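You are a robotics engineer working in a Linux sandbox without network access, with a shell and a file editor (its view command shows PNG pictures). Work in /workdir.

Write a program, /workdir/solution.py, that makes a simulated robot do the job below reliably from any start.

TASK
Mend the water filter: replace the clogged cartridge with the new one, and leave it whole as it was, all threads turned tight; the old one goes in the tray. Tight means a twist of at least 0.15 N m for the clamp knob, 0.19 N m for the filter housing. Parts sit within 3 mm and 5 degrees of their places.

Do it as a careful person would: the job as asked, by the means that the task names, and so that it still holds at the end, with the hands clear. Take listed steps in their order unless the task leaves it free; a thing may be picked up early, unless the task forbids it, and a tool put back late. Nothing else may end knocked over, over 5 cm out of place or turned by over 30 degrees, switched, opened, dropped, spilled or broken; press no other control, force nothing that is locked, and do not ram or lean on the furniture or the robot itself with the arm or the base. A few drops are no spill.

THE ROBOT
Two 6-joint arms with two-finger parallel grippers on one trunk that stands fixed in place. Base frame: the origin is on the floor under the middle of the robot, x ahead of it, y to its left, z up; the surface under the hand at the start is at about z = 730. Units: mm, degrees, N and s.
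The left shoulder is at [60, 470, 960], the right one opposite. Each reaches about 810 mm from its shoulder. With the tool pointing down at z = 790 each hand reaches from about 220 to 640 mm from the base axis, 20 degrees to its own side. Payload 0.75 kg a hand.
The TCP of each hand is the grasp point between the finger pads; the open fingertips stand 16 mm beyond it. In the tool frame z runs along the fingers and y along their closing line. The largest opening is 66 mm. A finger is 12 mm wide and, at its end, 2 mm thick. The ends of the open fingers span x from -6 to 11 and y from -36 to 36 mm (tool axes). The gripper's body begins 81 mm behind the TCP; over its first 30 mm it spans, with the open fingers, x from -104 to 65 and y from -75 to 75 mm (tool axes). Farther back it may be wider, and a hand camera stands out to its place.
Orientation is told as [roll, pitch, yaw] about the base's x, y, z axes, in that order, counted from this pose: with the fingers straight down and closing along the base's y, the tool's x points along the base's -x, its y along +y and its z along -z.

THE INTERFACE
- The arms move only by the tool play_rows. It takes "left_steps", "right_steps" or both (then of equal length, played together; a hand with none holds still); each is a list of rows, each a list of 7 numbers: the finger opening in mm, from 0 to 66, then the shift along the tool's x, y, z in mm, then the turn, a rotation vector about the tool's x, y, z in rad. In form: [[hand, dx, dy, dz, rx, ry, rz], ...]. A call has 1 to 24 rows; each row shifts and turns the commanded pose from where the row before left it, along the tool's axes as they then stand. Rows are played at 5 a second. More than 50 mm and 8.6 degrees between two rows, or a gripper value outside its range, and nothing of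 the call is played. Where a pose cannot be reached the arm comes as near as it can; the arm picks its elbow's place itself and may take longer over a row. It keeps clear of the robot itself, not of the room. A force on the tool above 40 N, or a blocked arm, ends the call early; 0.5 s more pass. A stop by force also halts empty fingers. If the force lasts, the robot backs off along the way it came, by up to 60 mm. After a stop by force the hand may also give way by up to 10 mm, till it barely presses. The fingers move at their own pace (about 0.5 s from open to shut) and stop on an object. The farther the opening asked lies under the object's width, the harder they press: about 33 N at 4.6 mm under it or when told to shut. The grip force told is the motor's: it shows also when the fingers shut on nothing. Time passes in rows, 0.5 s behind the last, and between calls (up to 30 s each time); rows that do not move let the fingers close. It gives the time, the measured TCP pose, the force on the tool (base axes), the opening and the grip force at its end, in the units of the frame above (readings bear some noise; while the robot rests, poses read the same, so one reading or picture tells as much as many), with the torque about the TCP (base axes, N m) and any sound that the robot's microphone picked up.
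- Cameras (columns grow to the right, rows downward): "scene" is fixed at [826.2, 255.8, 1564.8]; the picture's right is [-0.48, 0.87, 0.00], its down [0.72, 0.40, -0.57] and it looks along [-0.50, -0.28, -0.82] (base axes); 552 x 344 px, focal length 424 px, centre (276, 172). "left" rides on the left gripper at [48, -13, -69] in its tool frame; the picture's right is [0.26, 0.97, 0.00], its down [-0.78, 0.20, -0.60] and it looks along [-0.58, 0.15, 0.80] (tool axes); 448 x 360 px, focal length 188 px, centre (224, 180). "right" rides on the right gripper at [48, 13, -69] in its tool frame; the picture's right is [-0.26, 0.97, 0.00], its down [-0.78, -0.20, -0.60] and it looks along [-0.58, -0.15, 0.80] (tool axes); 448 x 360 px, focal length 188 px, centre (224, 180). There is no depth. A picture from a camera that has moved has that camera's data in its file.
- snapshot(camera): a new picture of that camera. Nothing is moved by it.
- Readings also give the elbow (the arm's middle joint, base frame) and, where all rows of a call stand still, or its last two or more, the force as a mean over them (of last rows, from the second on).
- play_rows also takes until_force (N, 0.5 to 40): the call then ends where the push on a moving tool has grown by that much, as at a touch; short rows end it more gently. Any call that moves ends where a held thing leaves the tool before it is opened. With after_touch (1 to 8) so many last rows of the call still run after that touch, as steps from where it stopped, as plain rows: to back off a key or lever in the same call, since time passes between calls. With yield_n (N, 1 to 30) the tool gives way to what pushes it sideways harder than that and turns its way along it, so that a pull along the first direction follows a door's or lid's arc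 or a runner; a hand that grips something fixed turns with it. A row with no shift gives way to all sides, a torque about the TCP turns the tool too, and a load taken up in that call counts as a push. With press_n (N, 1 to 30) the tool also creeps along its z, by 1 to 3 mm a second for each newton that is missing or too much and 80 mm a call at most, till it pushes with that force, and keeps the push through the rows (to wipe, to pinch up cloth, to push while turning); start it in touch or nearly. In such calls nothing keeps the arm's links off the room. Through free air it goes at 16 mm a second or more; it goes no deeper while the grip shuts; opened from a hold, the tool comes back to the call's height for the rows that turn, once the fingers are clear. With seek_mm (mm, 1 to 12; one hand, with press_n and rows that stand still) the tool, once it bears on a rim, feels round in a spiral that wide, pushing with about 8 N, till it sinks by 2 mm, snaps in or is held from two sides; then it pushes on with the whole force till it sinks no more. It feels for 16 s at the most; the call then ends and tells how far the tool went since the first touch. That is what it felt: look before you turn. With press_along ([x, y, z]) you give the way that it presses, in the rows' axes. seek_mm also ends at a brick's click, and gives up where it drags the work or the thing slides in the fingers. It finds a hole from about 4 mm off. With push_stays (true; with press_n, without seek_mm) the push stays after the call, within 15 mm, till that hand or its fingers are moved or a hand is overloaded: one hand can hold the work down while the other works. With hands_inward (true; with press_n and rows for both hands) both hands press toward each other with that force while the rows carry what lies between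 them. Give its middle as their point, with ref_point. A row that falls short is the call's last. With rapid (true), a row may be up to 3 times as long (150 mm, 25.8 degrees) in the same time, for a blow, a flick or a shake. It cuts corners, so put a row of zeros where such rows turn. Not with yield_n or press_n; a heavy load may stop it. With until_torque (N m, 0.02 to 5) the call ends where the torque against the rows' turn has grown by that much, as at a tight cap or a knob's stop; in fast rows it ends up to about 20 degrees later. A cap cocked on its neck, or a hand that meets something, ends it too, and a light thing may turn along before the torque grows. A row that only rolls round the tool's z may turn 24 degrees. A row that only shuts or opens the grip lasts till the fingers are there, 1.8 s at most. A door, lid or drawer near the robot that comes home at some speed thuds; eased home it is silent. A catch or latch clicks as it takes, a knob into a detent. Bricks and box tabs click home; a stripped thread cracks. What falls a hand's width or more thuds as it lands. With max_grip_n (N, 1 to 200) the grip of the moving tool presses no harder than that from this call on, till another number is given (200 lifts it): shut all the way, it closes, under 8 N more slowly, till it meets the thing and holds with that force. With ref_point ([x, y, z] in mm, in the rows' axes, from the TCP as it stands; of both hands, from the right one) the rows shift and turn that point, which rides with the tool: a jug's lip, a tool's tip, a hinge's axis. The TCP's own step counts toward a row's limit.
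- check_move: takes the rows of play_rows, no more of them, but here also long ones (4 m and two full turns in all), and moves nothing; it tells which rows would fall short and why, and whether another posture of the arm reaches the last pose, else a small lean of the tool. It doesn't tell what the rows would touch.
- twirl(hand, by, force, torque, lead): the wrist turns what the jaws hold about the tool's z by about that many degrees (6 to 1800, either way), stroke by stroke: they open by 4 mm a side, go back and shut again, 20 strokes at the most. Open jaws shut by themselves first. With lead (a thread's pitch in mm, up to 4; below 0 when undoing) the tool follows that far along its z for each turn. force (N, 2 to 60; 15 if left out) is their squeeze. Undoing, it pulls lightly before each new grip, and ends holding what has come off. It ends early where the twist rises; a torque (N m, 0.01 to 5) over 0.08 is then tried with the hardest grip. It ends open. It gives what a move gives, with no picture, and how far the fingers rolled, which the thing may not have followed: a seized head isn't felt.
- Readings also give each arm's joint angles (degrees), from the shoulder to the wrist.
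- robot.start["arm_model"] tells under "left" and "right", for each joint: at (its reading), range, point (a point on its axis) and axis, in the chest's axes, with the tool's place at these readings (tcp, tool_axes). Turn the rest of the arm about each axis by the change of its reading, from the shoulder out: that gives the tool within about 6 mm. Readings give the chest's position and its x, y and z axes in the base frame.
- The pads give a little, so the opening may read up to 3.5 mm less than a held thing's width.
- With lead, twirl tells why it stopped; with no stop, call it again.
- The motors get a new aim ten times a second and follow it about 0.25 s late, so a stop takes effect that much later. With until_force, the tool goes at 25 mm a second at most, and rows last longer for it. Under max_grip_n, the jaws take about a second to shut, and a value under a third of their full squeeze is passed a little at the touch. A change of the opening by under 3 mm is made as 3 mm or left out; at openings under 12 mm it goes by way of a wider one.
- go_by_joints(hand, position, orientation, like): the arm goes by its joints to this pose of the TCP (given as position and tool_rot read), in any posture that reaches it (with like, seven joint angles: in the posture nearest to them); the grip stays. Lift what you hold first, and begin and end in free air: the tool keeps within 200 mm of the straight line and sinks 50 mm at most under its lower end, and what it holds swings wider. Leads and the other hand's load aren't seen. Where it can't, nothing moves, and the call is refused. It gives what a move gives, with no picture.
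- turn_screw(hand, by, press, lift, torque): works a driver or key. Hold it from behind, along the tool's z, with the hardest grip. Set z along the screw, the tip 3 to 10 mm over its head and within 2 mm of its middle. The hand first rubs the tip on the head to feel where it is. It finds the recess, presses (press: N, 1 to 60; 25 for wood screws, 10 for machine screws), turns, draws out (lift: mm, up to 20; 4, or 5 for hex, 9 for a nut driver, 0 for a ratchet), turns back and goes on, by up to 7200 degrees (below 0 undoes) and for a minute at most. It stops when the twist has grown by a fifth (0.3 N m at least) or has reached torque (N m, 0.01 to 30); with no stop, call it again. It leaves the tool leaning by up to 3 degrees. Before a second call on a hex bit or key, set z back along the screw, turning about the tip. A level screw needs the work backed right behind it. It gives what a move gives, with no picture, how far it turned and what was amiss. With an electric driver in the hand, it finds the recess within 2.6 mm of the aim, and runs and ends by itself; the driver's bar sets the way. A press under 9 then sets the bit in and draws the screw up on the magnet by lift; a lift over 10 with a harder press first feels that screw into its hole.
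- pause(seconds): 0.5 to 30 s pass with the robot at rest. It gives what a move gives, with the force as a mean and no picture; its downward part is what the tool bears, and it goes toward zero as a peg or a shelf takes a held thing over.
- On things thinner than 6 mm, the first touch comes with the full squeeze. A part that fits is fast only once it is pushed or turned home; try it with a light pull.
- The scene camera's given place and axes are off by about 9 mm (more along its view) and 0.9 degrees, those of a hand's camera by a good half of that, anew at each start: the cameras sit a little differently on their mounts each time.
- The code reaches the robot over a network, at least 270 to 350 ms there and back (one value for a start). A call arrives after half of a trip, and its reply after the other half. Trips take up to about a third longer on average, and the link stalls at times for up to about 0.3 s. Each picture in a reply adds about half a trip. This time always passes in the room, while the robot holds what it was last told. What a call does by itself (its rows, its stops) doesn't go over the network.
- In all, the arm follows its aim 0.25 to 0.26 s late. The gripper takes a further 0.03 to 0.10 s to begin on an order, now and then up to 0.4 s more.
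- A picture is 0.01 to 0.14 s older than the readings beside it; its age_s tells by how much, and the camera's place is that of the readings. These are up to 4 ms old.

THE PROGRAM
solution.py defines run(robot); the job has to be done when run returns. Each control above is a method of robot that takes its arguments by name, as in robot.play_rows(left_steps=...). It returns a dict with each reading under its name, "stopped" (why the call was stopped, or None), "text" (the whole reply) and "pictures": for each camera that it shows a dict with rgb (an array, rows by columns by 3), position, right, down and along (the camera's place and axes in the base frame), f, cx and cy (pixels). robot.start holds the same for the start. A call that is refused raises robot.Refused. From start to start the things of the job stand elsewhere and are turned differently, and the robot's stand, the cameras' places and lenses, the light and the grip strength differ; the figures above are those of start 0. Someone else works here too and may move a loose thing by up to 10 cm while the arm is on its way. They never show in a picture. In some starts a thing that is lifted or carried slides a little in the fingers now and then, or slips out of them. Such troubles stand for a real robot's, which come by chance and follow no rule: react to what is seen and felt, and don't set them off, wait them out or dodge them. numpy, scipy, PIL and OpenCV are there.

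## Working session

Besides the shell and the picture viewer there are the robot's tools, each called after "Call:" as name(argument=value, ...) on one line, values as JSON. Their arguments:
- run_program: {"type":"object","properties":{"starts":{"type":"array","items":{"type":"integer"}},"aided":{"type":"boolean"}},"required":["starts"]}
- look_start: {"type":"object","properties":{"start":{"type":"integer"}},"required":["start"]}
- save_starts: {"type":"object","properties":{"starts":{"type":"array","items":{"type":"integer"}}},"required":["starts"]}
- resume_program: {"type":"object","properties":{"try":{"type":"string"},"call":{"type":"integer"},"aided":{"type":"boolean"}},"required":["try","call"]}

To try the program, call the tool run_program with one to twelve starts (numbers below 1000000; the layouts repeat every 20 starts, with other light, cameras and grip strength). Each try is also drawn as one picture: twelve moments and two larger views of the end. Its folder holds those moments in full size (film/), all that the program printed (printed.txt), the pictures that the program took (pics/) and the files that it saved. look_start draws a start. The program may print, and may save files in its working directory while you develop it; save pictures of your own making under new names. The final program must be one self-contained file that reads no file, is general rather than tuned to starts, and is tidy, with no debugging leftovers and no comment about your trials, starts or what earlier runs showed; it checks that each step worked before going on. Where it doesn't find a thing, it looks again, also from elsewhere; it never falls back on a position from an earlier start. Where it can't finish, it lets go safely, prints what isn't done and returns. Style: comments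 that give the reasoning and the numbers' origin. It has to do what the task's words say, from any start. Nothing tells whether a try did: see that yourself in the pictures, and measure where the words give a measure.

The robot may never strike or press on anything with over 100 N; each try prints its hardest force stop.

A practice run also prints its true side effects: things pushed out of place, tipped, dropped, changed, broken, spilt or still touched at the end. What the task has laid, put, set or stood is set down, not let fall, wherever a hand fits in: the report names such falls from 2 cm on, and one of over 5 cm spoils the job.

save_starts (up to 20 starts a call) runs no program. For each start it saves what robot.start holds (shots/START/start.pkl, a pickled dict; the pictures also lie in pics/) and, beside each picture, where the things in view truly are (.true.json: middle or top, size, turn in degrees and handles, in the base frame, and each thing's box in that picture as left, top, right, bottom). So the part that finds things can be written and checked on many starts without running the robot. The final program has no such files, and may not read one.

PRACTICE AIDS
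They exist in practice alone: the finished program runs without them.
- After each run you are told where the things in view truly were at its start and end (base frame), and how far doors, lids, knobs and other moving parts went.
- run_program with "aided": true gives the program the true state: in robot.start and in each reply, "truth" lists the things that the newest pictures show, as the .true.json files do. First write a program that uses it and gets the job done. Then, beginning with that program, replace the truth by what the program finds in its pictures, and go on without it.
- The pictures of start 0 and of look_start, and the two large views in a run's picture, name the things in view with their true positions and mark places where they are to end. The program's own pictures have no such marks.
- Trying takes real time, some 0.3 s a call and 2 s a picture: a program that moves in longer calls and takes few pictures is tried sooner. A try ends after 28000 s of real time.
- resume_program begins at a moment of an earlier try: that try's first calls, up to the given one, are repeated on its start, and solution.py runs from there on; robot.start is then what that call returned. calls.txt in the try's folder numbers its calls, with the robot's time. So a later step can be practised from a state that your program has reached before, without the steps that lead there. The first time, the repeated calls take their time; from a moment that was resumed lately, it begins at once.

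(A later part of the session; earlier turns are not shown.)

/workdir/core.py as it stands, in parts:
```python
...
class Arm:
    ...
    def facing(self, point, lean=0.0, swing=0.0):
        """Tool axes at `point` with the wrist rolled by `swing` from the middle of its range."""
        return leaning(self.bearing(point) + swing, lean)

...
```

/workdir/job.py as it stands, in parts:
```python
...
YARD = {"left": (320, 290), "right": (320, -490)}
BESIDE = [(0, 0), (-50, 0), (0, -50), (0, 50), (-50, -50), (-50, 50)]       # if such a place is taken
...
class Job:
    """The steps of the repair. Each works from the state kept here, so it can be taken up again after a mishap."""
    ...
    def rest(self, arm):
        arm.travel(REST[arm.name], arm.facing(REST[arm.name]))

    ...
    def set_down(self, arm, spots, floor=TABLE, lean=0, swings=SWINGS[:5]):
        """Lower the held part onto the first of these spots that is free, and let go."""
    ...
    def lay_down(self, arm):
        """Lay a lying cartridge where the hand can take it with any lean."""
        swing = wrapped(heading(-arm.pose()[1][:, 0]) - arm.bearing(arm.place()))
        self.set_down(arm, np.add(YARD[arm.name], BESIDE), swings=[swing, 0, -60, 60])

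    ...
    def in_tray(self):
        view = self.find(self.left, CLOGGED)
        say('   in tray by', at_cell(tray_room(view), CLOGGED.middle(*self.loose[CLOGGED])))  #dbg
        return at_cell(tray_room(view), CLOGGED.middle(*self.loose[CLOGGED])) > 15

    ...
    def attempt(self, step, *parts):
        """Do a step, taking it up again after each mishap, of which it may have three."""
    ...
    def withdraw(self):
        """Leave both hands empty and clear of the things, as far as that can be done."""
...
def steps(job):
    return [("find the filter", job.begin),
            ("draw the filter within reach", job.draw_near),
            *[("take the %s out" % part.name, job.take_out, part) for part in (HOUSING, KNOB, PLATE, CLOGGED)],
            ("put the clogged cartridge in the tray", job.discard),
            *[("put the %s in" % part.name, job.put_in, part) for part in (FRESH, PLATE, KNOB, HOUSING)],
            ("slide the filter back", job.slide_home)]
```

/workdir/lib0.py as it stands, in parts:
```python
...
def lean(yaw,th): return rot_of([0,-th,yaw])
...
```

```bash
cd /workdir && sed -n 1,330p job.py
```

```text
# ---------------------------------------------------------------- the job

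WORK_DISTANCE = 530.0       # from the right shoulder: up to here the upright hand can lift the housing clear
SWING = 145.0               # half a stroke; the wrist rolls 170 degrees either way
CLUTCH = 12.0               # N; so light a grip slips on a seated thread before it does harm
# Free table between the robot and the filter, far enough apart for the gripper's body. Both hands reach
# the cartridges' place. In its yard a hand has the reach and the room to stand a fallen cartridge up.
PARKING = {HOUSING: (330, -330), KNOB: (325, -175), PLATE: (320, -90), CLOGGED: (315, 10), FRESH: (315, 10)}
YARD = {"left": (320, 290), "right": (320, -490)}
BESIDE = [(0, 0), (-50, 0), (0, -50), (0, 50), (-50, -50), (-50, 50)]       # if such a place is taken
REST = {"left": np.array([330.0, 330.0, 1000.0]), "right": np.array([330.0, -300.0, 1000.0])}
# Where things are looked for first: the filter before the robot, the others to its left.
LOOK_AT = {"filter": np.array([500.0, -80.0, 0.0]), "cartridge": np.array([500.0, 70.0, 790.0]),
           "tray": np.array([500.0, 230.0, 0.0])}
# Where to look from, relative to where a thing is expected: first at that place, then round it.
AROUND = [(0, 0), (-90, 0), (0, 110), (0, -110), (90, 0), (-90, 110), (-90, -110), (0, 220), (0, -220)]
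# Aims round the rod's middle, closer together than the 1.6 mm of play that the seal plate has on it.
SEARCH = [(0, 0)] * 2 + [r * about_z(a)[:2, 0] for r, step in ((1.2, 60), (2.3, 30)) for a in range(0, 360, step)]
LEANS = range(0, 41, 5)
SWINGS = (0, -30, 30, -60, 60, -90, 90, -140, 140)


class Job:
    """The steps of the repair. Each works from the state kept here, so it can be taken up again after a mishap."""

    def __init__(self, robot):
        self.left, self.right = Arm(robot, "left"), Arm(robot, "right")
        self.active = self.right
        self.stack = [CLOGGED, PLATE, KNOB, HOUSING]            # the parts on the rod, from below
        self.rise = 0.0                                         # how far the topmost is over its seat
        self.loose = {FRESH: (LOOK_AT["cartridge"], np.eye(3))}  # the other parts' poses, as last known
        self.home = None                                        # where the filter stood before it was drawn nearer

    # ---- finding things

    def shapes(self):
        """What is to be seen of the filter. The grey seal plate stands out too little to be of use."""
        top = [part for part in self.stack if part is not PLATE][-1:]
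        return OPEN_FILTER + [shape for part in top for shape in seated(part, self.rise * (part is self.stack[-1]))]

    def rest(self, arm):
        arm.travel(REST[arm.name], arm.facing(REST[arm.name]))

    def use(self, arm):
        """One hand works at a time, and the other keeps out of its way."""
        if arm is not self.active:
            self.rest(self.active)
            self.active = arm
        return arm

    def views(self, arm, target, height, back=0.0):
        """Pictures of the table round `target`, each from another place."""
        for offset in AROUND:
            point = at_height(target, height) + [*offset, 0]
            axes = arm.facing(point)
            out = -axes[:, 0]
            point = point - out * max(back, arm.distance(point) - arm.span(height) + 5)
            if point[0] > 200 and arm.distance(point) > 200:
                arm.travel(point, axes)
                yield arm.picture()

    def survey(self, arm):
        """Find the filter, and learn the arm's errors from three views of it."""
        self.use(arm)
        pictures = [View(arm.robot.start["pictures"][arm.name], arm.balance)]
        for view in self.views(arm, LOOK_AT["filter"], 1020, back=110):
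            pictures.append(view)
            share = arm.find_mount(pictures[-2:])
            arm.place_camera(view)
            guess = guess_filter(view, True)
            say(arm.robot.n, 'survey', arm.name, 'mount %.2f' % share, guess)  #dbg
            if share > 0.5 and guess is not None and arm.sight(view, self.shapes(), guess) and self.confirm(arm):
                return
        raise Unable("the %s hand's camera does not find the filter" % arm.name)

    def confirm(self, arm):
        """Look at the filter from both sides and from nearer by, and see that the clogged end is where it should be."""
        clogged = []
        for back, height, swing in ((90, 980, 35), (90, 980, -35), (50, 945, 0)):
            point = arm.axis(height)
            point = point + arm.facing(point)[:, 0] * max(back, arm.distance(point) - arm.span(height) + 5)
            arm.travel(point, arm.facing(point, swing=swing))
            view = arm.picture()
            ok = arm.sight(view, self.shapes())
            say(arm.robot.n, 'confirm', ok, arm.fitting, np.round(arm.state, 2).tolist())  #dbg
            if ok:
                carbon = arm.axis() - about_z(arm.state[8])[:, 1] * SPACING
                clogged.append(warmth_inside(view, arm.axis()) - warmth_inside(view, carbon))
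        say('   clogged', np.array(clogged))  #dbg
        return len(clogged) >= 2 and np.mean(clogged) > 10

    def look(self):
        """A picture of the filter from where the right hand is; it brings the rod's place up to date."""
        arm = self.right
        view = arm.picture()
        found = arm.sight(view, self.shapes()) or arm.sight(view, self.shapes(), arm.state[6:])
        say(arm.robot.n, 'look', found, arm.fitting, np.round(arm.state, 2).tolist())  #dbg
        if arm.part:
            arm.check_hold(view)
        return found

    def measure_rise(self):
        """See how far the topmost part is over its seat, with the open jaws round it. Tells whether it was seen."""
        arm, part = self.right, self.stack[-1]
        view, most, rise = arm.picture(), 0.25, None
        for guess in (self.rise, 0.0, 5.0, 10.0, 15.0):
            seen, _, share = part.fit(view, arm.axis(part.seat + guess + part.hold), np.eye(3),
                                      np.array([0.7, 0.7, 5.0]), 0.3, (6, 4, 2, 2))
            if share > most:
                most, rise = share + 0.04, seen[2] - part.seat - part.hold
        say(arm.robot.n, 'rise', part.name, rise, 'share %.2f' % (most - 0.04))  #dbg
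        if rise is not None:
            self.rise = rise
        return rise is not None

    def hover(self, z, axes):
        """Bring the held part, or the empty hand, over the rod; follow the filter if it has been moved."""
        arm = self.right
        for _ in range(4):
            arm.travel(*arm.pose_for(arm.axis(z), axes))
            if not self.look():
                self.find_filter()
            elif np.linalg.norm((arm.place() - arm.axis())[:2]) < 5 and arm.place()[2] > z - 8:
                return
        raise Unable("the hand does not get over the filter")

    def centre_camera(self):
        """Place the right camera exactly against the axis about which the wrist rolls.

        If it is placed wrongly, the housing seems to go round a small circle as the wrist rolls over it.
        """
        arm = self.right
        self.hover(CLEAR + TIPS + 5, arm.facing(arm.axis(), swing=95))
        arm.relax()
        terms, seen = [], []
        for swing in (95, -25, -SWING):
            arm.roll(swing - arm.swing())
            place, _, share = HOUSING.fit(arm.picture(), arm.axis(HOUSING.seat + HOUSING.hold), np.eye(3), 6.0, 0.3, (8, 5, 3, 2))
            terms.append(np.c_[np.eye(2), arm.pose()[1][:2, :2]])
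            seen.append(place[:2])
        x, squares, _, _ = np.linalg.lstsq(np.vstack(terms), np.hstack(seen), rcond=None)
        say('   camera off', np.round(x[2:], 2).tolist(), np.round(squares, 3).tolist())  #dbg
        if squares[0] < 0.5 and np.linalg.norm(x[2:]) < 4:
            arm.mount = arm.mount[0] - [*x[2:], 0], arm.mount[1]

    def find_filter(self):
        arm = self.right
        for view in self.views(arm, arm.axis(), 1020, back=90):
            guess = guess_filter(view, HOUSING in self.stack)
            if guess is not None and arm.sight(view, self.shapes(), guess):
                return
        raise Unable("the filter is not to be seen")

    def locate(self, view, part):
        """Bring a loose part's pose up to date from a picture. Tells whether the part is in it."""
        last = self.loose[part]
        fits = [part.fit(view, p, np.eye(3), 6.0, 0.5, (8, 5, 3, 2)) for p in part.standing(view, TABLE + 3)]
        # It may stand on the table, the 8 mm board or the tray's floor; the carbon block's parts are higher.
        fits = [fit for fit in fits if abs(fit[0][2] - part.hold - TABLE - 3) < 18]
        if part in (FRESH, CLOGGED) and not any(share > 0.65 for _, _, share in fits):
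            lying = [part.fit(view, p, R, 6.0, 6.0, (12, 8, 5, 3, 2)) for p, R in part.lying(view, TABLE + 3)]
            fits += [(p, R, share) for p, R, share in lying
                     if abs(part.middle(p, R)[2] - part.extent - TABLE - 6) < 18 and not stands(R)]
        say('   locate', part.name, [(np.round(p, 1).tolist(), np.round(R[:, 2], 2).tolist(), round(float(share), 2)) for p, R, share in fits])  #dbg
        p, R, share = max(fits, key=lambda fit: fit[2], default=(*last, 0))
        if share < 0.45:
            return False
        self.loose[part] = (p, np.eye(3)) if stands(R) else part.reversed(p, R) if R[:, 2] @ last[1][:, 2] < 0 else (p, R)
        return True

    def find(self, arm, part):
        """Look for a loose part, with the other hand too if need be. Gives the picture that shows it."""
        for arm in (arm, self.left if arm is self.right else self.right):
            # At this height the fingers pass over the tap.
            for view in self.views(self.use(arm), self.loose[part][0], max(950, TABLE + part.height + 170), back=40):
                if self.locate(view, part):
                    return view
        raise Unable("the %s is not to be seen" % part.name)

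    def find_tray(self, near):
        """The middle of the tray's floor."""
        for view in self.views(self.left, near, 980, back=50):
            room = tray_room(view)
            say('   tray room', room.max(), CELLS[room > room.max() - 3].mean(0))  #dbg
            if room.max() > 45:
                return at_height(CELLS[room > room.max() - 3].mean(0), TRAY_FLOOR)
        raise Unable("the tray is not to be seen")

    # ---- taking up and setting down

    def room(self, arm, part, p, R):
        """How well a tool pose suits: its distance from the other things, up to 8 mm, if it is within reach."""
        if not (arm.reaches(p, R) and arm.reaches(at_height(p, arm.clearance + part.hold), R)):
            return -np.inf
        frame = about_z(self.right.state[8])
        # Each thing is a box (middle, half sizes) widened by a radius, with the height of its top.
        things = [(self.right.axis() + frame[:, 1] * y, frame, half, radius, top) for y, half, radius, top in
                  [(-55, (56, 127), 5, 764), (-SPACING, (0, 0), 29, 884), (-200, (0, 40), 8, 926),
                   (0, (0, 0), 20 if self.stack else 3, ROD_TOP)]]
        for other, (place, axes) in self.loose.items():
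            if other is not part:
                radius = other.extent if stands(axes) else np.hypot(other.extent, other.height / 2)
                things.append((other.middle(place, axes), frame, (0, 0), radius, place[2] + other.over(axes) - TIPS))
        points = arm.bulk(part.gape) @ R.T + p
        return min(8.0, *(np.maximum(np.linalg.norm(np.maximum(abs((points - middle) @ axes)[:, :2] - half, 0), axis=1)
                                     - radius, points[:, 2] - top).min() for middle, axes, half, radius, top in things))

    def plan(self, arm, part, leans):
        """The next grip on a loose part, on its way into the hand `arm`.

        Gives the hand, the part's pose, the tool's axes, and what is then to be done with the part.
        """
        place, axes = self.loose[part]
        nearer = min(self.left, self.right, key=lambda hand: hand.distance(place))
        if stands(axes):
            options = [(hand, (place, axes), hand.facing(place, lean, swing), action)
                       for hand, allowed, action in ((arm, leans, None), (nearer, LEANS, self.park))
                       for lean in allowed for swing in SWINGS if lean == 0 or abs(swing) <= 60]
        else:
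            ends = [(p, R) for p, R in ((place, axes), part.reversed(place, axes))
                    if abs(wrapped(heading(R[:, 2]) - nearer.bearing(p))) < 100]
            options = [(nearer, (p, R), turn(R[:, 2] * np.radians(roll)) @ leaning(heading(R[:, 2]), lean), action)
                       for lean, rolls, action in [(-30, [0], self.stand_up)]
                       + [(lean, [0, 15, -15], self.lay_down) for lean in (0, 15, 30, -15)]
                       for roll in rolls for p, R in ends]
        rooms = [self.room(hand, part, pose[0], tool) for hand, pose, tool, _ in options]
        k = int(np.argmax(rooms)); say('   plan', part.name, options[k][0].name, 'option', k, 'room %.1f' % rooms[k], options[k][3] and options[k][3].__name__)  #dbg
        # The hand's bulk is a box with empty corners, so a small overlap with it may yet be free.
        if max(rooms) < -20:
            raise Unable("no hand can get at the %s" % part.name)
        return options[np.argmax(rooms)]

    def pick(self, arm, part, axes):
        """Take a loose part, which is looked at till the last, as it may be moved. Tells whether it is held."""
        place, lie = self.loose[part]
        arm.release(part.gape)
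        for gap in (35, 12):
            arm.travel(place + UP * (part.over(lie) + gap), axes)
            if not self.locate(arm.picture(), part):
                return False
            (place, lie), (before, lay) = self.loose[part], (place, lie)
            if np.linalg.norm((place - before)[:2]) > 25 or lie[:, 2] @ lay[:, 2] < 0.95:
                return False
            if not stands(lie):
                axes = about_z(heading(lie[:, 2]) - heading(lay[:, 2])) @ axes
        # A lying cartridge's axis is but 20 mm over the table, and the fingertips are to stay off that.
        aim = place + UP * (0 if stands(lie) else 5)
        arm.creep(aim, axes, step=4)
        arm.relax()
        if arm.place()[2] < aim[2] + 6 and arm.grasp(part, place, lie):
            arm.check_hold(arm.picture())
            arm.creep(arm.place() + UP * 9, axes, limit=15)
            return True
        arm.release(part.gape)
        arm.move(arm.place() + UP * (part.over(lie) + 15), step=8)
        return False

    def fetch(self, arm, part, leans=(0,)):
        """Get a loose part upright into this hand, with one of these leans, wherever and however it lies."""
        for _ in range(12):
            place = self.loose[part][0]
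            self.find(min(self.left, self.right, key=lambda hand: hand.distance(place) - 60 * (hand is arm)), part)
            hand, self.loose[part], axes, action = self.plan(arm, part, leans)
            # Each hand has errors of its own, so it aims by what it has seen itself.
            if hand is not self.active:
                self.find(hand, part)
                hand, self.loose[part], axes, action = self.plan(arm, part, leans)
            if self.pick(self.use(hand), part, axes):
                if action is None:
                    return
                action(hand)
        raise Unable("the %s could not be gripped" % part.name)

    def set_down(self, arm, spots, floor=TABLE, lean=0, swings=SWINGS[:5]):
        """Lower the held part onto the first of these spots that is free, and let go."""
        part = arm.part
        spots = list(spots)
        while spots:
            options = [(k, arm.facing(at_height(spot, 0), lean, swing)) for k, spot in enumerate(spots) for swing in swings]
            lie = options[0][1] @ arm.held[1]
            z = floor + (part.hold if stands(lie) else part.extent)
            rooms = [self.room(arm, part, *arm.pose_for(at_height(spots[k], z), axes)) for k, axes in options]
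            if max(rooms) < -20:
                break
            k, axes = options[np.argmax(rooms)]
            say('   set down', part.name, spots[k], 'option', np.argmax(rooms), 'room %.1f' % max(rooms))  #dbg
            place = at_height(spots.pop(k), z)
            arm.travel(*arm.pose_for(place + UP * 55, axes))
            arm.check_hold(arm.picture())
            arm.move(*arm.pose_for(place + UP * 25, axes), step=8)
            # It may have slid unseen, but a touch more than 22 mm early is one on the tray's rim or the filter.
            if not arm.creep(place - UP * 18, axes, step=3.5) and arm.place()[2] < z + 22:
                arm.relax()
                lie = arm.pose()[1] @ arm.held[1]
                self.loose[part] = at_height(arm.place(), z), np.eye(3) if stands(lie) else lie
                self.let_go(arm, part, lie)
                return
        raise Unable("there is no room to set the %s down" % part.name)

    def let_go(self, arm, part, lie=np.eye(3)):
        arm.release(part.gape)
        arm.move(arm.place() + UP * (part.over(lie) + 15), step=8)

    def park(self, arm):
        self.set_down(arm, np.add(PARKING[arm.part], BESIDE))

    def lay_down(self, arm):
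        """Lay a lying cartridge where the hand can take it with any lean."""
        swing = wrapped(heading(-arm.pose()[1][:, 0]) - arm.bearing(arm.place()))
        self.set_down(arm, np.add(YARD[arm.name], BESIDE), swings=[swing, 0, -60, 60])

    def stand_up(self, arm):
        """Stand a cartridge up by tipping the hand from a lean of -30 degrees to one of 60.

        The hand leans to the side, since leaning outward would straighten the wrist.
        """
        side = 1 if wrapped(heading(-arm.pose()[1][:, 0]) - arm.bearing(arm.place())) > 0 else -1
        self.set_down(arm, np.add(YARD[arm.name], BESIDE), lean=60, swings=[80 * side])
        self.rest(arm)

    def in_tray(self):
        view = self.find(self.left, CLOGGED)
        say('   in tray by', at_cell(tray_room(view), CLOGGED.middle(*self.loose[CLOGGED])))  #dbg
        return at_cell(tray_room(view), CLOGGED.middle(*self.loose[CLOGGED])) > 15

    def discard(self):
        """Stand the old cartridge in the tray."""
        arm = self.use(self.left)
```

```bash
cd /workdir && sed -n 330,620p job.py; cat dev.py x.py ov.py mont.py
```

```text
        arm = self.use(self.left)
        tray = self.find_tray(LOOK_AT["tray"])
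        if np.linalg.norm((self.loose[CLOGGED][0] - tray)[:2]) < 120 and self.in_tray():
            return
        # The lean leaves 60 mm of reach to spare, should the tray be moved meanwhile.
        least = arm.lean_for(at_height(tray, arm.clearance + CLOGGED.hold) - 60 * arm.facing(tray)[:, 0])
        self.fetch(arm, CLOGGED, [lean for lean in LEANS if lean >= least])
        # With the cartridge in the way the tray is seen less well, so a small difference counts by half.
        seen = self.find_tray(tray)
        self.set_down(arm, [seen if np.linalg.norm(seen - tray) > 30 else (seen + tray) / 2], TRAY_FLOOR)
        if not self.in_tray():
            raise Unable("the clogged cartridge is not in the tray")

    # ---- work on the filter

    def take_hold(self, swing=0.0, squeeze=None):
        """Grip the topmost part in the filter, with the wrist rolled to `swing`."""
        arm, part = self.use(self.right), self.stack[-1]
        arm.release(part.gape)
        z = part.seat + self.rise + part.hold
        axes = arm.facing(arm.axis(), swing=swing)
        if np.linalg.norm(arm.place() - arm.axis(z)) < 12:
            arm.roll(swing - arm.swing())
            self.look()
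        else:
            self.hover(max(z + part.over(np.eye(3)), ROD_TOP + 6) + 12, axes)
        off = arm.place() - arm.axis(z)
        say('   off', off)  #dbg
        # A grip much off the axis walks the loose filter about. Stiction allows no small correction, only a hop.
        if np.linalg.norm(off[:2]) > 1.8 or abs(off[2]) > 3:
            if off[2] < 12:
                arm.move(arm.axis(z + 12), axes, step=8)
            arm.creep(arm.axis(z), axes)
            arm.relax()
        if arm.place()[2] > z + 6 or not arm.grasp(part, arm.axis(z), squeeze=squeeze):
            raise Unable("the jaws missed the %s" % part.name)

    def draw_off(self):
        """Lift the held part off the rod. Tells whether it was free to come."""
        arm, part = self.right, self.right.part
        axes = arm.pose()[1]
        if not arm.creep(arm.place() + UP * 12, axes, limit=11):
            arm.relax()
            return False
        arm.creep(arm.axis(ROD_TOP + 7 + part.hold), axes, limit=20, step=5)
        self.stack.pop()
        self.rise = 0.0
        return True

    def take_out(self, part):
        """Take the topmost part out of the filter and stand it on the table."""
        arm = self.right
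        stroke = part.pitch * 2 * SWING / 360
        for count in range(1, 16):
            if part not in self.stack:
                return
            self.take_hold(-SWING if part.pitch else 0)
            if part.pitch:
                arm.roll(2 * SWING, rise=stroke)
                show(arm, 'undo %d' % count)  #dbg
                self.rise += stroke
            # The jaws lose a little of each stroke, so the first pull comes a third of a turn late.
            free = self.rise >= part.thread + part.pitch / 3
            self.rise = min(self.rise, part.thread)
            if free and self.draw_off():
                self.park(arm)
        raise Unable("the %s does not come off" % part.name)

    def thread_onto_rod(self):
        """Lower the held part onto its seat or the start of its thread; where it meets a rim, try beside."""
        arm, part = self.right, self.right.part
        # With the wrist rolled so, neither the part nor a finger hides the carbon block's housing.
        axes = arm.facing(arm.axis(), swing=-15)
        self.hover(CLEAR + part.hold, axes)
        arm.creep(arm.axis(part.sunk + 18 + part.hold), axes, step=5)
        for offset in SEARCH:
            self.look()
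            spot = arm.axis() + [*offset, 0]
            arm.creep(at_height(spot, part.seat + part.thread + part.hold - 6), axes, limit=12 if part is FRESH else TOUCH)
            foot = arm.place()[2] - part.hold
            say('   foot at %.1f' % foot, 'off', arm.place() - arm.axis(), offset)  #dbg
            if foot < part.sunk:
                arm.relax()
                arm.release(part.gape)
                self.stack.append(part)
                self.rise = max(part.thread, foot - part.seat) if part is not PLATE else 0.0
                del self.loose[part]
                return
            arm.creep(at_height(spot, foot + part.hold + 12), axes, limit=20, step=4)
        raise Unable("the %s does not go into its place" % part.name)

    def settle(self):
        """See that the cartridge is down on its seat; if it is wedged, press it on with a twist to and fro."""
        arm = self.right
        for _ in range(4):
            if self.measure_rise() and self.rise < 2.5:
                self.rise = 0.0
                return
            self.take_hold(-15)
            arm.creep(arm.axis(FRESH.seat + FRESH.hold - 8), arm.pose()[1], limit=15)
            arm.roll(25)
            arm.roll(-25)
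            arm.relax()
            arm.release(FRESH.gape)
        raise Unable("the new cartridge does not go down onto its seat")

    def tighten(self):
        """Turn the held part on in nudges, reading the twist at rest. Tells whether it got tight.

        After some 40 degrees of slipping, the jaws would begin to walk off it.
        """
        arm, part = self.right, self.right.part
        for _ in range(int(40 / part.nudge)):
            arm.roll(-part.nudge)
            say('   twist %.2f' % arm.twist, 'swing %.1f' % arm.swing(), arm.width, arm.force, arm.reply.get('heard') or '')  #dbg
            if arm.twist >= part.tight:
                return True
        return False

    def screw_on(self):
        """Run the topmost part down its thread with a light grip, then tighten it with a firm one."""
        arm, part = self.right, self.stack[-1]
        stroke = part.pitch * 2 * SWING / 360
        for _ in range(int(part.thread / stroke) + 7):
            self.take_hold(SWING, CLUTCH)
            stopped = arm.roll(-2 * SWING, rise=-stroke, until_torque=0.08)
            show(arm, 'stroke')  #dbg
            self.rise = max(0.0, self.rise - stroke * (SWING - arm.swing()) / (2 * SWING))
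            if not stopped and self.rise > 0:
                continue
            arm.release(part.gape)
            self.measure_rise()
            if stopped and self.rise > 1.5:
                # It binds before its seat, so it is cocked: back off and start afresh.
                self.take_hold(-SWING)
                arm.roll(2 * SWING, rise=stroke)
                self.rise = min(part.thread, self.rise + stroke)
            elif stopped:
                self.rise = 0.0
                for _ in range(2):
                    self.take_hold(20, squeeze=60)
                    if self.tighten():
                        return
        raise Unable("the %s does not get tight" % part.name)

    def put_in(self, part):
        arm = self.right
        if part not in self.stack:
            self.fetch(arm, part)
            self.thread_onto_rod()
        if part is FRESH:
            self.settle()
        if part.pitch:
            self.screw_on()
        self.let_go(arm, part)

    def grip_cap(self, farthest):
        """Grip the housing with a lean that lets the hand go as far as to this point."""
        arm = self.use(self.right)
        z = HOUSING.seat + HOUSING.hold
        axes = arm.facing((arm.axis() + farthest) / 2, arm.lean_for(at_height(farthest, z + 50)))
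        arm.release(HOUSING.gape)
        self.hover(z + 45, axes)
        arm.creep(arm.axis(z), axes, step=4)
        arm.relax()
        if not arm.grasp(HOUSING, arm.axis(z), squeeze=60):
            raise Unable("the jaws missed the housing")

    def slide(self, target):
        """Slide the filter by its housing till the rod stands at `target`.

        The soft arm trails by up to 30 mm, so the aim moves on by what is still missing. A slight lift
        eases the friction, which would else come near the 40 N at which the arm stops.
        """
        arm = self.right
        aim, axes = arm.pose()
        start, rod = arm.place(), arm.axis()
        way = (target - rod) / np.linalg.norm(target - rod)
        for _ in range(15):
            missing = (target - arm.axis()) @ way
            if missing < 4:
                break
            step = way * min(25, missing) + UP * np.clip((arm.force[2] + 2) / 4, -1, 1)
            arm.follow([(aim + step * share, axes) for share in np.linspace(0, 1, 8)[1:]], rest=0)
            show(arm, 'slide')  #dbg
            aim = aim + step
            arm.state[6:8] = (rod + arm.place() - start)[:2]
        arm.relax()

    def draw_near(self):
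        """Bring the filter to where the upright hand can work on it."""
        arm = self.right
        for _ in range(3):
            if arm.distance(arm.axis()) < WORK_DISTANCE + 8:
                return self.centre_camera()
            self.grip_cap(arm.axis())
            if self.home is None:
                self.home = arm.axis()
            # Along its length only: a pull across it would twist the housing and tip the base.
            line = arm.axis() + np.arange(-200, 200)[:, None] * about_z(arm.state[8])[:, 1]
            self.slide(min(line, key=lambda p: max(arm.distance(p), WORK_DISTANCE - 3) + 0.01 * np.linalg.norm(p - arm.axis())))
            self.let_go(arm, HOUSING)
            if not self.look():
                self.find_filter()
        raise Unable("the filter does not come within reach")

    def slide_home(self):
        """Slide the filter back. That may ease the housing, so it is tightened once more."""
        if self.home is not None:
            self.grip_cap(self.home)
            self.slide(self.home)
            if not self.tighten():
                raise Unable("the housing does not get tight")
            self.let_go(self.right, HOUSING)

    def begin(self):
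        self.survey(self.left)
        self.survey(self.right)
        self.left.clearance = 835.0         # from here on it passes over nothing higher than a cartridge

    # ---- mishaps

    def recover(self, trouble):
        """Empty the hand, and find out where a part that has slipped is now."""
        arm = self.active
        if isinstance(trouble, Lost):
            self.trace(trouble.arm, trouble.part)
        elif arm.part and arm.part not in self.stack:
            self.set_down(arm, np.vstack([np.add(PARKING[arm.part], BESIDE), np.add(YARD[arm.name], BESIDE)]))
        else:
            arm.relax()
            arm.release(HOUSING.gape)
        arm = self.active
        if arm.place()[2] < CLEAR + TIPS:
            arm.move(at_height(arm.place(), CLEAR + TIPS), step=10)

    def trace(self, arm, part):
        """A part that slipped over the rod may sit on it, which the jaws can feel; else it has to be looked for."""
        under = at_height(arm.place(), TABLE + part.hold)
        arm.release(part.gape)
        if part not in self.stack and arm is self.right and np.linalg.norm((under - arm.axis())[:2]) < 40:
            self.stack.append(part)
            self.rise = part.thread
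        if part in self.stack:
            try:
                self.take_hold()
                self.loose.pop(part, None)
                return self.let_go(arm, part)
            except Unable:
                self.stack.remove(part)
                self.rise = 0.0
                self.let_go(arm, part)
        self.loose[part] = under, np.eye(3)
        self.find(arm, part)

    def attempt(self, step, *parts):
        """Do a step, taking it up again after each mishap, of which it may have three."""
        trouble = None
        for _ in range(4):
            try:
                if trouble:
                    self.recover(trouble)
                return step(*parts)
            except Unable as error:
                print("Mishap:", error)
                say('MISHAP', error, self.active.robot.n)  #dbg
                trouble = error
        raise trouble

    def withdraw(self):
        """Leave both hands empty and clear of the things, as far as that can be done."""
        for step in (lambda: self.recover(None), lambda: self.rest(self.active)):
            try:
                step()
            except (Unable, self.active.robot.Refused) as error:
                print("While withdrawing:", error)


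def steps(job):
    return [("find the filter", job.begin),
            ("draw the filter within reach", job.draw_near),
            *[("take the %s out" % part.name, job.take_out, part) for part in (HOUSING, KNOB, PLATE, CLOGGED)],
            ("put the clogged cartridge in the tray", job.discard),
            *[("put the %s in" % part.name, job.put_in, part) for part in (FRESH, PLATE, KNOB, HOUSING)],
            ("slide the filter back", job.slide_home)]

# ======== dev only
import pickle, os, sys, time, traceback
np.set_printoptions(precision=1, suppress=True, linewidth=200)
def say(*a): print(*a,file=open('out.txt','a'))
class Log:
    def __init__(s,robot,n=0):
        s.r=robot; s.start=robot.start; s.Refused=robot.Refused; s.n=n; s.log=[]; s.last=robot.start; s.arms={}
        pickle.dump(robot.start,open('start.pkl','wb'))
    def __getattr__(s,name):
        if name.startswith('__'): raise AttributeError(name)
        def call(**k):
            o=getattr(s.r,name)(**k); s.n+=1
            if name=='snapshot':
                o2=dict(o); o2['last']={a:b for a,b in s.last.items() if a!='pictures'}
                a=s.arms.get(k['camera'])
                if a: o2['arm']={x:y for x,y in a.__dict__.items() if x not in('robot','reply','part')}; o2['part']=a and a.part and a.part.name
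                pickle.dump(o2,open(f"s_{s.n:03d}_{k['camera']}.pkl",'wb')); print(s.n,'snap',k['camera'],file=open('calls.log','a'))
            elif 'clock' in o:
                s.last=o; h=k.get('hand') or ('left' if 'left_steps' in k else 'right')
                ex={a:b for a,b in o.items() if a not in s.start and a!='truth' and 'elbow' not in a and 'allow' not in a and 'mean' not in a}
                print(f"{s.n} {name[:5]} {h[0]} t={o['clock']:.0f} p={o[h+'_position']} r={o[h+'_tool_rot']} F={o[h+'_contact_force']} T={o[h+'_wrist_torque']} w={o[h+'_gripper_width']} g={o[h+'_gripper_force']} {o['stopped'] or ''} {ex or ''}".replace(', ',','),file=open('calls.log','a'))
                pickle.dump((s.n,name,k,{a:b for a,b in o.items() if a!='pictures'}),open('log.pkl','ab'))
            return o
        return call
def _names(): return {k:v for k,v in globals().items() if isinstance(v,Part) or k in('OPEN_FILTER',)}
def save_job(log,job,name):
    names={id(v):k for k,v in _names().items()}; names[id(log)]='log'
    class P(pickle.Pickler):
        def persistent_id(s,o): return names.get(id(o))
    P(open(f'state_{name}.pkl','wb')).dump((log.n,{k:(v.__dict__ if isinstance(v,Arm) else v) for k,v in job.__dict__.items()})); say('STATE',name,'call',log.n,'t',log.last['clock'])
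def load_job(robot,path):
    log=Log(robot); names=_names(); names['log']=log
    class U(pickle.Unpickler):
        def persistent_load(s,k): return names[k]
    log.n,d=U(open(path,'rb')).load(); job=Job.__new__(Job)
    for k,v in d.items():
        if k in('left','right'): a=Arm.__new__(Arm); a.__dict__.update(v); v=a
        setattr(job,k,v)
    return log,job
def stages(robot,todo,resume=None):
    if resume: log,job=load_job(robot,'/workdir/runs/'+resume)
    else: log=Log(robot); job=Job(log)
    log.arms=dict(left=job.left,right=job.right); env=dict(globals(),job=job,log=log,r=job.right,l=job.left)
    for name,code in todo:
        say('=====',name,code[:60])
        try: exec(code,env)
        except Exception: say(traceback.format_exc()); print(traceback.format_exc()[-300:]); break
        save_job(log,job,name)
def tr(log,*names,cam='right'):
    o=log.snapshot(camera=cam)
    for t in o.get('truth',[]):
        if t['name'] in names: say('   TRUE',t['name'],t['centre'],t['yaw'],t['tilt'])
def truth(o,name,near=None):
    ts=[x for x in o['truth'] if x['name']==name]
    if near is not None: ts.sort(key=lambda x:np.linalg.norm(np.array(x['centre'][:2])-near[:2]))
    return ts[0] if ts else None
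def show(a,tag=''):
    p,R=a.pose(); o=a.reply; h=a.name; e=Rotation.from_matrix(R@np.diag([-1.,1,-1])).as_euler('xyz',degrees=True)
    say(a.robot.n,tag,h[0],'p',p,'r',e,'F',np.array(o[h+'_contact_force']),'T',o[h+'_wrist_torque'],'w',a.width,'g',o[h+'_gripper_force'],o['stopped'] or '',[l for l in o['text'].split('\n') if not l.startswith(('left','right','chest','clock'))] or '')
T='''
def lag(tag): say(tag,np.round(r.inverse(*r.command,r.q)-r.q,2).tolist(),r.pose()[0],r.reply['clock'])
def sync(cmd):
    p,R=cmd; e=Rotation.from_matrix(R@np.diag([-1.,1,-1])).as_euler('xyz',degrees=True)
    o=log.go_by_joints(hand='right',position=p.tolist(),orientation=e.tolist(),like=r.reply['right_joint angles']); r.take(o); r.command=cmd; say(o['text'][:200].replace('\\n',' | ') if not o['text'].startswith('clock') else [x for x in o['text'].split('\\n') if not x.startswith(('left','right','chest','clock'))])
def cycle():
    for d in ([0,0,30],[0,0,-30],[0,30,0],[0,-30,0]):
        p,R=r.pose(); q=r.follow([(p+np.array(d)*s,R) for s in np.linspace(.1,1,10)]); lag(str(d))
job.rest(r); lag('rest'); cycle()
sync(r.command); lag('synced'); cycle()
r.roll(40); 
p,R=r.command; r.command=(p+[3,3,5],about_z(2)@R); lag('wrong'); sync(r.command); lag('synced'); cycle()
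try: say(log.check_move(right_steps=[[66,0,0,10,0,0,0]])['text'])
except Exception as e: say(e)
try: say(log.check_move(right_steps=[[66,-900,0,10,0,0,0]])['text'])
except Exception as e: say(e)
'''
def run(robot):
    stages(robot,[('o',T)])
import pickle,glob,cv2,numpy as np
from core import *
from mont import mont
np.set_printoptions(precision=2,suppress=True,linewidth=200)
def getview(run,n):
    f=glob.glob(f'{run}/s_{int(n):03d}_*.pkl')[0]; o=pickle.load(open(f,'rb')); name=list(o['pictures'])[0]
    v=View(o['pictures'][name],o['arm']['balance'] if 'arm' in o else 1.); a=None
    if 'arm' in o:
        a=Arm.__new__(Arm); a.__dict__.update(o['arm'])
        R=v.R@a.given_mount[1].T; a.q=a.inverse(v.p-R@a.given_mount[0],R,a.q); a.place_camera(v); a.part=None
    return v,a,o
def crop(v,centre,half,sc,curves=(),gain=1.):
    u=np.round(v.project(np.array(centre,float))).astype(int); M=np.array([[sc,0,-(u[0]-half)*sc],[0,sc,-(u[1]-half)*sc]],float)
    im=cv2.warpAffine(np.clip(v.rgb[:,:,::-1]*gain,0,255).astype(np.uint8),M,(2*half*sc,2*half*sc),flags=cv2.INTER_CUBIC)
    for P in curves:
        for x in (v.project(P)-u+half)*sc: cv2.circle(im,(int(round(x[0])),int(round(x[1]))),1,(0,0,255),-1)
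    return im
exec(open('/workdir/dev.py').read()); np.set_printoptions(precision=2,suppress=True,linewidth=200)
import sys,glob,pickle,cv2,numpy as np
def mont(ims,cols,out='tmp/z.png',sc=1):
    H=max(i.shape[0] for i in ims);W=max(i.shape[1] for i in ims)
    ims=[cv2.copyMakeBorder(i,0,H-i.shape[0],0,W-i.shape[1],0) for i in ims]
    while len(ims)%cols: ims.append(ims[0]*0)
    m=np.vstack([np.hstack(ims[i:i+cols]) for i in range(0,len(ims),cols)])
    if sc!=1: m=cv2.resize(m,None,fx=sc,fy=sc,interpolation=cv2.INTER_CUBIC if sc>1 else cv2.INTER_AREA)
    cv2.imwrite(out,m)
def load(f):
    o=pickle.load(open(f,'rb')); return o,list(o['pictures'].values())[0]
if __name__=='__main__':
    r=sys.argv[1]; cols=int(sys.argv[2]); sc=float(sys.argv[3]); ims=[]
    for n in sys.argv[4:]:
        f=glob.glob(f'{r}/s_{int(n):03d}_*.pkl')[0]; im=np.ascontiguousarray(load(f)[1]['rgb'][:,:,::-1]); cv2.putText(im,n,(3,15),0,.5,(0,255,255),1); ims.append(im)
    mont(ims,cols,sc=sc)
```

```bash
cd /workdir && cat an20.py; ls runs; ls runs/022_start4 | head -30
```

```text
import pickle,numpy as np
exec(open('core.py').read()+open('job.py').read())
def say(*a): pass
np.set_printoptions(precision=1,suppress=True,linewidth=200)
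class R_:
    start=pickle.load(open('shots/4/start.pkl','rb')); Refused=Exception
job=Job(R_()); job.right.state[6:]=[477,-135,0]; job.left.clearance=835; job.stack=[]
job.loose={HOUSING:(np.array([330,-330,841.]),np.eye(3)),KNOB:(np.array([325,-175,747.]),np.eye(3)),PLATE:(np.array([320,-90,751.]),np.eye(3))}
def follow(self,poses,rest=1,way=0):
    for p,R in poses:
        q=self.joints_for(p,R,self.q); self.log.append(np.r_[q,abs(q-self.q).max()]); self.q=q
    return self.q
Arm.follow=follow; Arm.retrack=lambda s:None
for xy in ((371,-77),(256,-14),(400,40),(380,-200),(420,150),(320,290),(320,-490),(560,60)):
  for h in range(0,180,30):
    R=about_z(h)@turn([0,np.pi/2,0]); job.loose[FRESH]=(np.array([*xy,750.]),R)
    try: hand,(p,R),axes,action=job.plan(job.right,FRESH,(0,))
    except Unable as e: print(xy,h,e); continue
    a=hand; a.log=[]; a.part=None; a.q=a.q0; job.rest(a); a.log=[]
    a.travel(p+UP*70,axes); a.move(p+UP*5,axes)
    tp,tR=a.pose(); a.part=FRESH; a.held=(tR.T@(p-tp),tR.T@R); rm=job.room(a,FRESH,tp,tR)
    sw=wrapped(heading(-tR[:,0])-a.bearing(p)); spot=at_height(YARD[a.name],0)
    if action.__name__=='stand_up': ax=a.facing(spot,60,80*(1 if sw>0 else -1)); z=782
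    else: ax=a.facing(spot,0,sw); z=750
    P,RR=a.pose_for(at_height(spot,z),ax); r2=job.room(a,FRESH,P,RR)
    a.travel(P+UP*55,RR); a.move(P,RR); a.part=None; a.move(P+UP*50); job.rest(a)
    L=np.array(a.log); print(xy,h,a.name[0],action.__name__,'sw %.0f room %.0f %.0f'%(sw,rm,r2),'min',L.min(0)[:6],'max',L.max(0),'bend %.0f'%abs(L[:,4]).min())
002_start5
003_start4
003_start5
003_start8
004_start5
005_start5
006_start5
007_start5
008_start5
009_start5
010_start4
010_start5
011_start4
011_start5
012_start5
013_start5
014_start5
015_start4
016_start4
017_start4
018_start10
018_start4
018_start5
018_start6
019_start5
019_start8
020_start5
021_start8
022_start1
022_start3
022_start4
022_start6
023_start4
024_start4
025_start4
026_start4
calls.log
calls.txt
film
film.png
log.pkl
out.txt
pics
printed.txt
s_003_left.pkl
s_005_left.pkl
s_007_left.pkl
s_009_left.pkl
s_013_right.pkl
s_015_right.pkl
s_017_right.pkl
s_019_right.pkl
s_022_right.pkl
s_048_right.pkl
s_050_right.pkl
s_053_right.pkl
s_055_right.pkl
s_057_right.pkl
s_060_right.pkl
s_079_right.pkl
s_084_right.pkl
s_089_right.pkl
s_130_right.pkl
s_146_right.pkl
s_163_right.pkl
s_168_right.pkl
```

```bash
cd /workdir && python3 - <<'E'
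import re
s=open('job.py').read()
old=s[s.index("    def lay_down(self, arm):"):s.index("    def in_tray(self):")]
new='''    def lay_down(self, arm):
        """Lay a lying cartridge in the yard, pointing away from the other things, where it can be taken with any lean."""
        self.set_down(arm, np.add(YARD[arm.name], BESIDE), swings=[-INWARD[arm.name]])

    def stand_up(self, arm):
        """Stand a cartridge up by tipping the hand from a lean of -30 degrees to one of 60."""
        self.set_down(arm, np.add(YARD[arm.name], BESIDE), lean=60, swings=[INWARD[arm.name]])
        self.rest(arm)

'''
s=s.replace(old,new)
s=s.replace('''YARD = {"left": (320, 290), "right": (320, -490)}
''','''YARD = {"left": (310, 280), "right": (380, -490)}
INWARD = {"left": -60, "right": 60}     # in the yard the hand leans aside, as leaning out would straighten the wrist
''')
s+='''

def run(robot):
    job = Job(robot)
    todo = steps(job)
    try:
        while todo:
            job.attempt(*todo[0][1:])
            todo.pop(0)
        job.rest(job.active)
        print("Done.")
    except (Unable, robot.Refused) as error:
        print("Stopped:", error)
        job.withdraw()
        print("Not done:", "; ".join(name for name, *_ in todo) or "nothing")
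'''
open('job.py','w').write(s)
s=open('an20.py').read()
s=s.replace("ax=a.facing(spot,60,80*(1 if sw>0 else -1))","ax=a.facing(spot,60,INWARD[a.name])").replace("ax=a.facing(spot,0,sw)","ax=a.facing(spot,0,-INWARD[a.name])").replace("(320,290),(320,-490)","(310,280),(380,-490)")
open('an20.py','w').write(s)
E
python3 an20.py
```

```text
(371, -77) 0 r lay_down sw -52 room -13 8 min [  5.   -9.3  78.9 -35.1  24.7  -0. ] max [ 56.6  41.7 132.3  -0.   77.6 100.4   5.1] bend 25
(371, -77) 30 r lay_down sw -22 room -13 8 min [-3.6 -7.2 67.6 -0.  30.2 -0. ] max [ 51.6  45.6 127.3   0.1  81.7  59.9   3.8] bend 30
(371, -77) 60 r lay_down sw 8 room 4 8 min [ -3.7  -7.3  70.3 -18.6  30.   -0. ] max [ 57.5  45.6 127.6   0.1  79.6  59.8   3.8] bend 30
(371, -77) 90 r lay_down sw 34 room 3 8 min [-11.1  -6.3  63.8 -22.7  43.  -26.6] max [ 59.6  49.6 121.   17.6  87.9  48.5   3.7] bend 43
(371, -77) 120 r stand_up sw 68 room 2 8 min [ -37.2  -18.6   51.8  -25.8   42.9 -166.6] max [ 61.4  56.9 139.8  79.7 101.1  -0.   12.8] bend 43
(371, -77) 150 r lay_down sw 98 room -5 8 min [  -3.6   -7.2   67.6   -0.1   30.2 -360. ] max [ 51.6  45.6 127.3   0.1  81.7  -0.4   9.3] bend 30
(256, -14) 0 r stand_up sw -67 room 8 8 min [ -37.2  -18.7   53.1   -0.    40.6 -166.6] max [ 57.   56.4 142.   79.7 101.3  58.4  12.8] bend 41
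(256, -14) 30 r lay_down sw -37 room 8 8 min [-3.6 -7.2 69.4 -0.  30.2 -0. ] max [ 66.7  44.8 127.3   0.1  81.   59.9   3.8] bend 30
(256, -14) 60 r lay_down sw -7 room 8 8 min [-3.6 -7.2 69.4 -0.  30.2 -0. ] max [ 66.7  44.8 127.3   0.1  81.   59.9   3.8] bend 30
(256, -14) 90 r lay_down sw 23 room 8 8 min [ -3.6  -7.2  69.4  -0.   30.2 -23.3] max [ 66.7  44.8 127.3   0.1  81.   59.9   3.8] bend 30
(256, -14) 120 r stand_up sw 53 room 8 8 min [ -37.2  -18.6   42.5  -22.3   39.9 -166.6] max [ 74.9  60.5 140.4  79.7 110.6  -0.   12.8] bend 40
(256, -14) 150 r stand_up sw 83 room 8 8 min [ -37.2  -18.6   64.7  -30.9   37.2 -166.6] max [ 77.8  51.5 140.7  79.7  89.9  -0.   12.8] bend 37
(400, 40) 0 l lay_down sw 52 room 8 8 min [27.4 -9.  54.7  0.  29.4 -0. ] max [ 51.7  54.4 128.8   0.1  81.1  60.    5.3] bend 29
(400, 40) 30 l stand_up sw 82 room 8 8 min [   2.8  -13.8   44.8    0.    41.9 -167.6] max [ 41.7  63.  140.6  79.5  92.9  70.6  14.1] bend 42
(400, 40) 60 l lay_down sw -65 room 8 8 min [ 27.4  -9.   48.   -0.   29.4 -65.3] max [ 54.7  57.3 128.8   0.1  84.2  59.9   5.9] bend 29
(400, 40) 90 l lay_down sw -36 room 8 8 min [ 27.4  -9.   39.5  -0.   29.4 -36.4] max [ 53.6  60.7 128.8   0.1  88.3  59.9   5.7] bend 29
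(400, 40) 120 l lay_down sw -8 room 8 8 min [ 27.4  -9.   39.5 -15.9  29.2  -2.1] max [ 57.2  61.9 129.    0.1  86.9  59.8   5.4] bend 29
(400, 40) 150 l lay_down sw 20 room 8 8 min [27.4 -9.  35.9  0.  29.4 -0. ] max [ 50.5  62.1 128.8   0.1  90.   59.9   5.8] bend 29
(380, -200) 0 r lay_down sw -40 room -5 8 min [ 14.1 -11.3 108.8 -69.1  24.5  -0. ] max [ 50.8  30.1 135.3  -0.   77.6 139.2  10.1] bend 24
(380, -200) 30 r lay_down sw -6 room 4 8 min [  4.9  -9.4 104.1 -38.   24.6  -0. ] max [ 48.9  31.3 132.5  -0.   77.6 100.6   5.1] bend 25
(380, -200) 60 r lay_down sw 16 room 4 8 min [-11.1  -6.3  84.5 -20.1  43.   -6.6] max [ 48.3  40.4 121.   17.6  86.   48.5   3.8] bend 43
(380, -200) 90 r lay_down sw 50 room -0 8 min [ -3.7  -7.3 103.5 -23.3  27.8 -39.2] max [ 45.2  30.2 127.6   0.1  77.6  59.8   4.5] bend 28
(380, -200) 120 r stand_up sw 80 room -5 8 min [ -37.2  -18.6   88.2  -32.2   46.7 -166.6] max [ 52.9  41.1 139.8  79.7  83.9  -0.   12.8] bend 47
(380, -200) 150 r lay_down sw -75 room -5 8 min [ 14.2 -11.2 108.8 -73.5  27.4  -0. ] max [ 48.   31.9 135.   -0.   77.6 148.5  10.8] bend 27
(420, 150) 0 l stand_up sw 42 room 8 8 min [   2.8  -13.8   51.3    0.    47.7 -167.6] max [ 34.8  60.1 140.6  79.5 104.6  35.5  14.1] bend 48
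(420, 150) 30 l stand_up sw 72 room 8 8 min [   2.8  -13.8   68.6    0.    45.9 -167.6] max [ 31.2  52.3 140.6  79.5  87.7  56.4  14.1] bend 46
(420, 150) 60 l stand_up sw -75 room 8 8 min [   2.8  -13.8   67.6  -28.2   47.4 -167.6] max [ 55.9  52.7 140.6  79.5  86.9  -0.   14.1] bend 47
(420, 150) 90 l stand_up sw -46 room 8 8 min [   2.8  -13.8   40.3  -19.2   47.7 -167.6] max [ 51.4  64.9 140.6  79.5 108.5  -0.   14.1] bend 48
(420, 150) 120 l lay_down sw -17 room 8 8 min [ 27.4  -9.   70.1  -0.   29.4 -17.3] max [ 42.8  47.4 128.8   0.1  77.4  59.9   6.1] bend 29
(420, 150) 150 l lay_down sw 11 room 8 8 min [27.4 -9.  69.7  0.  29.4 -0. ] max [ 40.9  47.6 128.8   0.1  77.4  59.9   5.3] bend 29
(310, 280) 0 l stand_up sw 37 room 8 8 min [   2.8  -13.8  105.9    0.    47.7 -167.6] max [ 28.8  35.3 140.6  79.5  83.3  23.5  14.1] bend 48
(310, 280) 30 l stand_up sw 67 room 8 8 min [   2.8  -13.8  111.7    0.    47.7 -167.6] max [ 27.4  33.7 140.6  79.5  77.4  41.4  14.1] bend 48
(310, 280) 60 l stand_up sw 97 room 8 8 min [   2.8  -13.8  111.7    0.    42.  -167.6] max [ 27.4  33.7 142.6  79.5  77.4  59.2  14.1] bend 42
(310, 280) 90 l stand_up sw -48 room 8 8 min [   2.8  -13.8  103.5  -20.1   47.7 -167.6] max [ 52.2  36.3 140.6  79.5  82.   -0.   14.1] bend 48
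(310, 280) 120 l stand_up sw -21 room 8 8 min [   2.8  -13.8   95.3   -8.4   47.7 -167.6] max [ 43.9  40.  140.6  79.5  89.4  -0.   14.1] bend 48
(310, 280) 150 l stand_up sw 7 room 8 8 min [   2.8  -13.8   93.5   -0.    47.7 -167.6] max [ 35.1  40.9 140.6  79.5  91.    4.4  14.1] bend 48
(380, -490) 0 r stand_up sw 4 room 8 8 min [ -37.2  -18.6   95.6   -1.5   47.3 -166.6] max [ 32.2  37.8 139.8  79.7  97.8  -0.   12.8] bend 47
(380, -490) 30 r lay_down sw 34 room 8 8 min [ -3.6  -7.2 108.8  -0.1  30.2 -33.6] max [ 32.2  22.6 127.3   0.1  77.6  59.9   6.4] bend 30
(380, -490) 60 r stand_up sw 64 room 8 8 min [ -37.2  -18.6  106.7  -27.3   47.3 -166.6] max [ 32.2  33.9 139.8  79.7  85.2  -0.   12.8] bend 47
(380, -490) 90 r stand_up sw -81 room 8 8 min [ -37.2  -18.6  108.8   -0.    47.3 -166.6] max [ 32.2  33.9 139.8  79.7  78.4  55.2  12.8] bend 47
(380, -490) 120 r stand_up sw -52 room 8 8 min [ -37.2  -18.6   98.6   -0.    47.3 -166.6] max [ 32.2  36.4 139.8  79.7  90.4  36.9  12.8] bend 47
(380, -490) 150 r stand_up sw -24 room 8 8 min [ -37.2  -18.6   89.5   -0.    47.3 -166.6] max [ 32.2  40.5 139.8  79.7  98.5  17.8  12.8] bend 47
(560, 60) 0 l lay_down sw 43 room 8 8 min [ 27.4  -9.1  40.5 -35.9  24.3  -0. ] max [ 46.1  62.6 133.4   3.8  77.4 101.6   7.6] bend 24
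(560, 60) 30 l lay_down sw 78 room 8 8 min [ 27.4 -10.6  43.2 -67.7  31.9  -0. ] max [ 55.4  64.7 136.3   0.   77.4 140.6  11.3] bend 32
(560, 60) 60 no hand can get at the new cartridge
(560, 60) 90 l lay_down sw -57 room 8 8 min [ 27.4 -10.7  46.6 -68.3  22.8 -72.6] max [ 55.3  63.2 136.9  24.7  77.4 141.2  14.4] bend 23
(560, 60) 120 l lay_down sw -28 room 8 8 min [ 27.4 -10.7  47.7 -68.3  31.7 -21.2] max [ 55.3  62.7 136.9   0.   77.4 141.2  11.3] bend 32
(560, 60) 150 l lay_down sw 9 room 8 8 min [ 27.4 -10.7  38.8 -68.   31.8  -0. ] max [ 55.3  65.5 136.6   0.   77.4 140.8  11.3] bend 32
```

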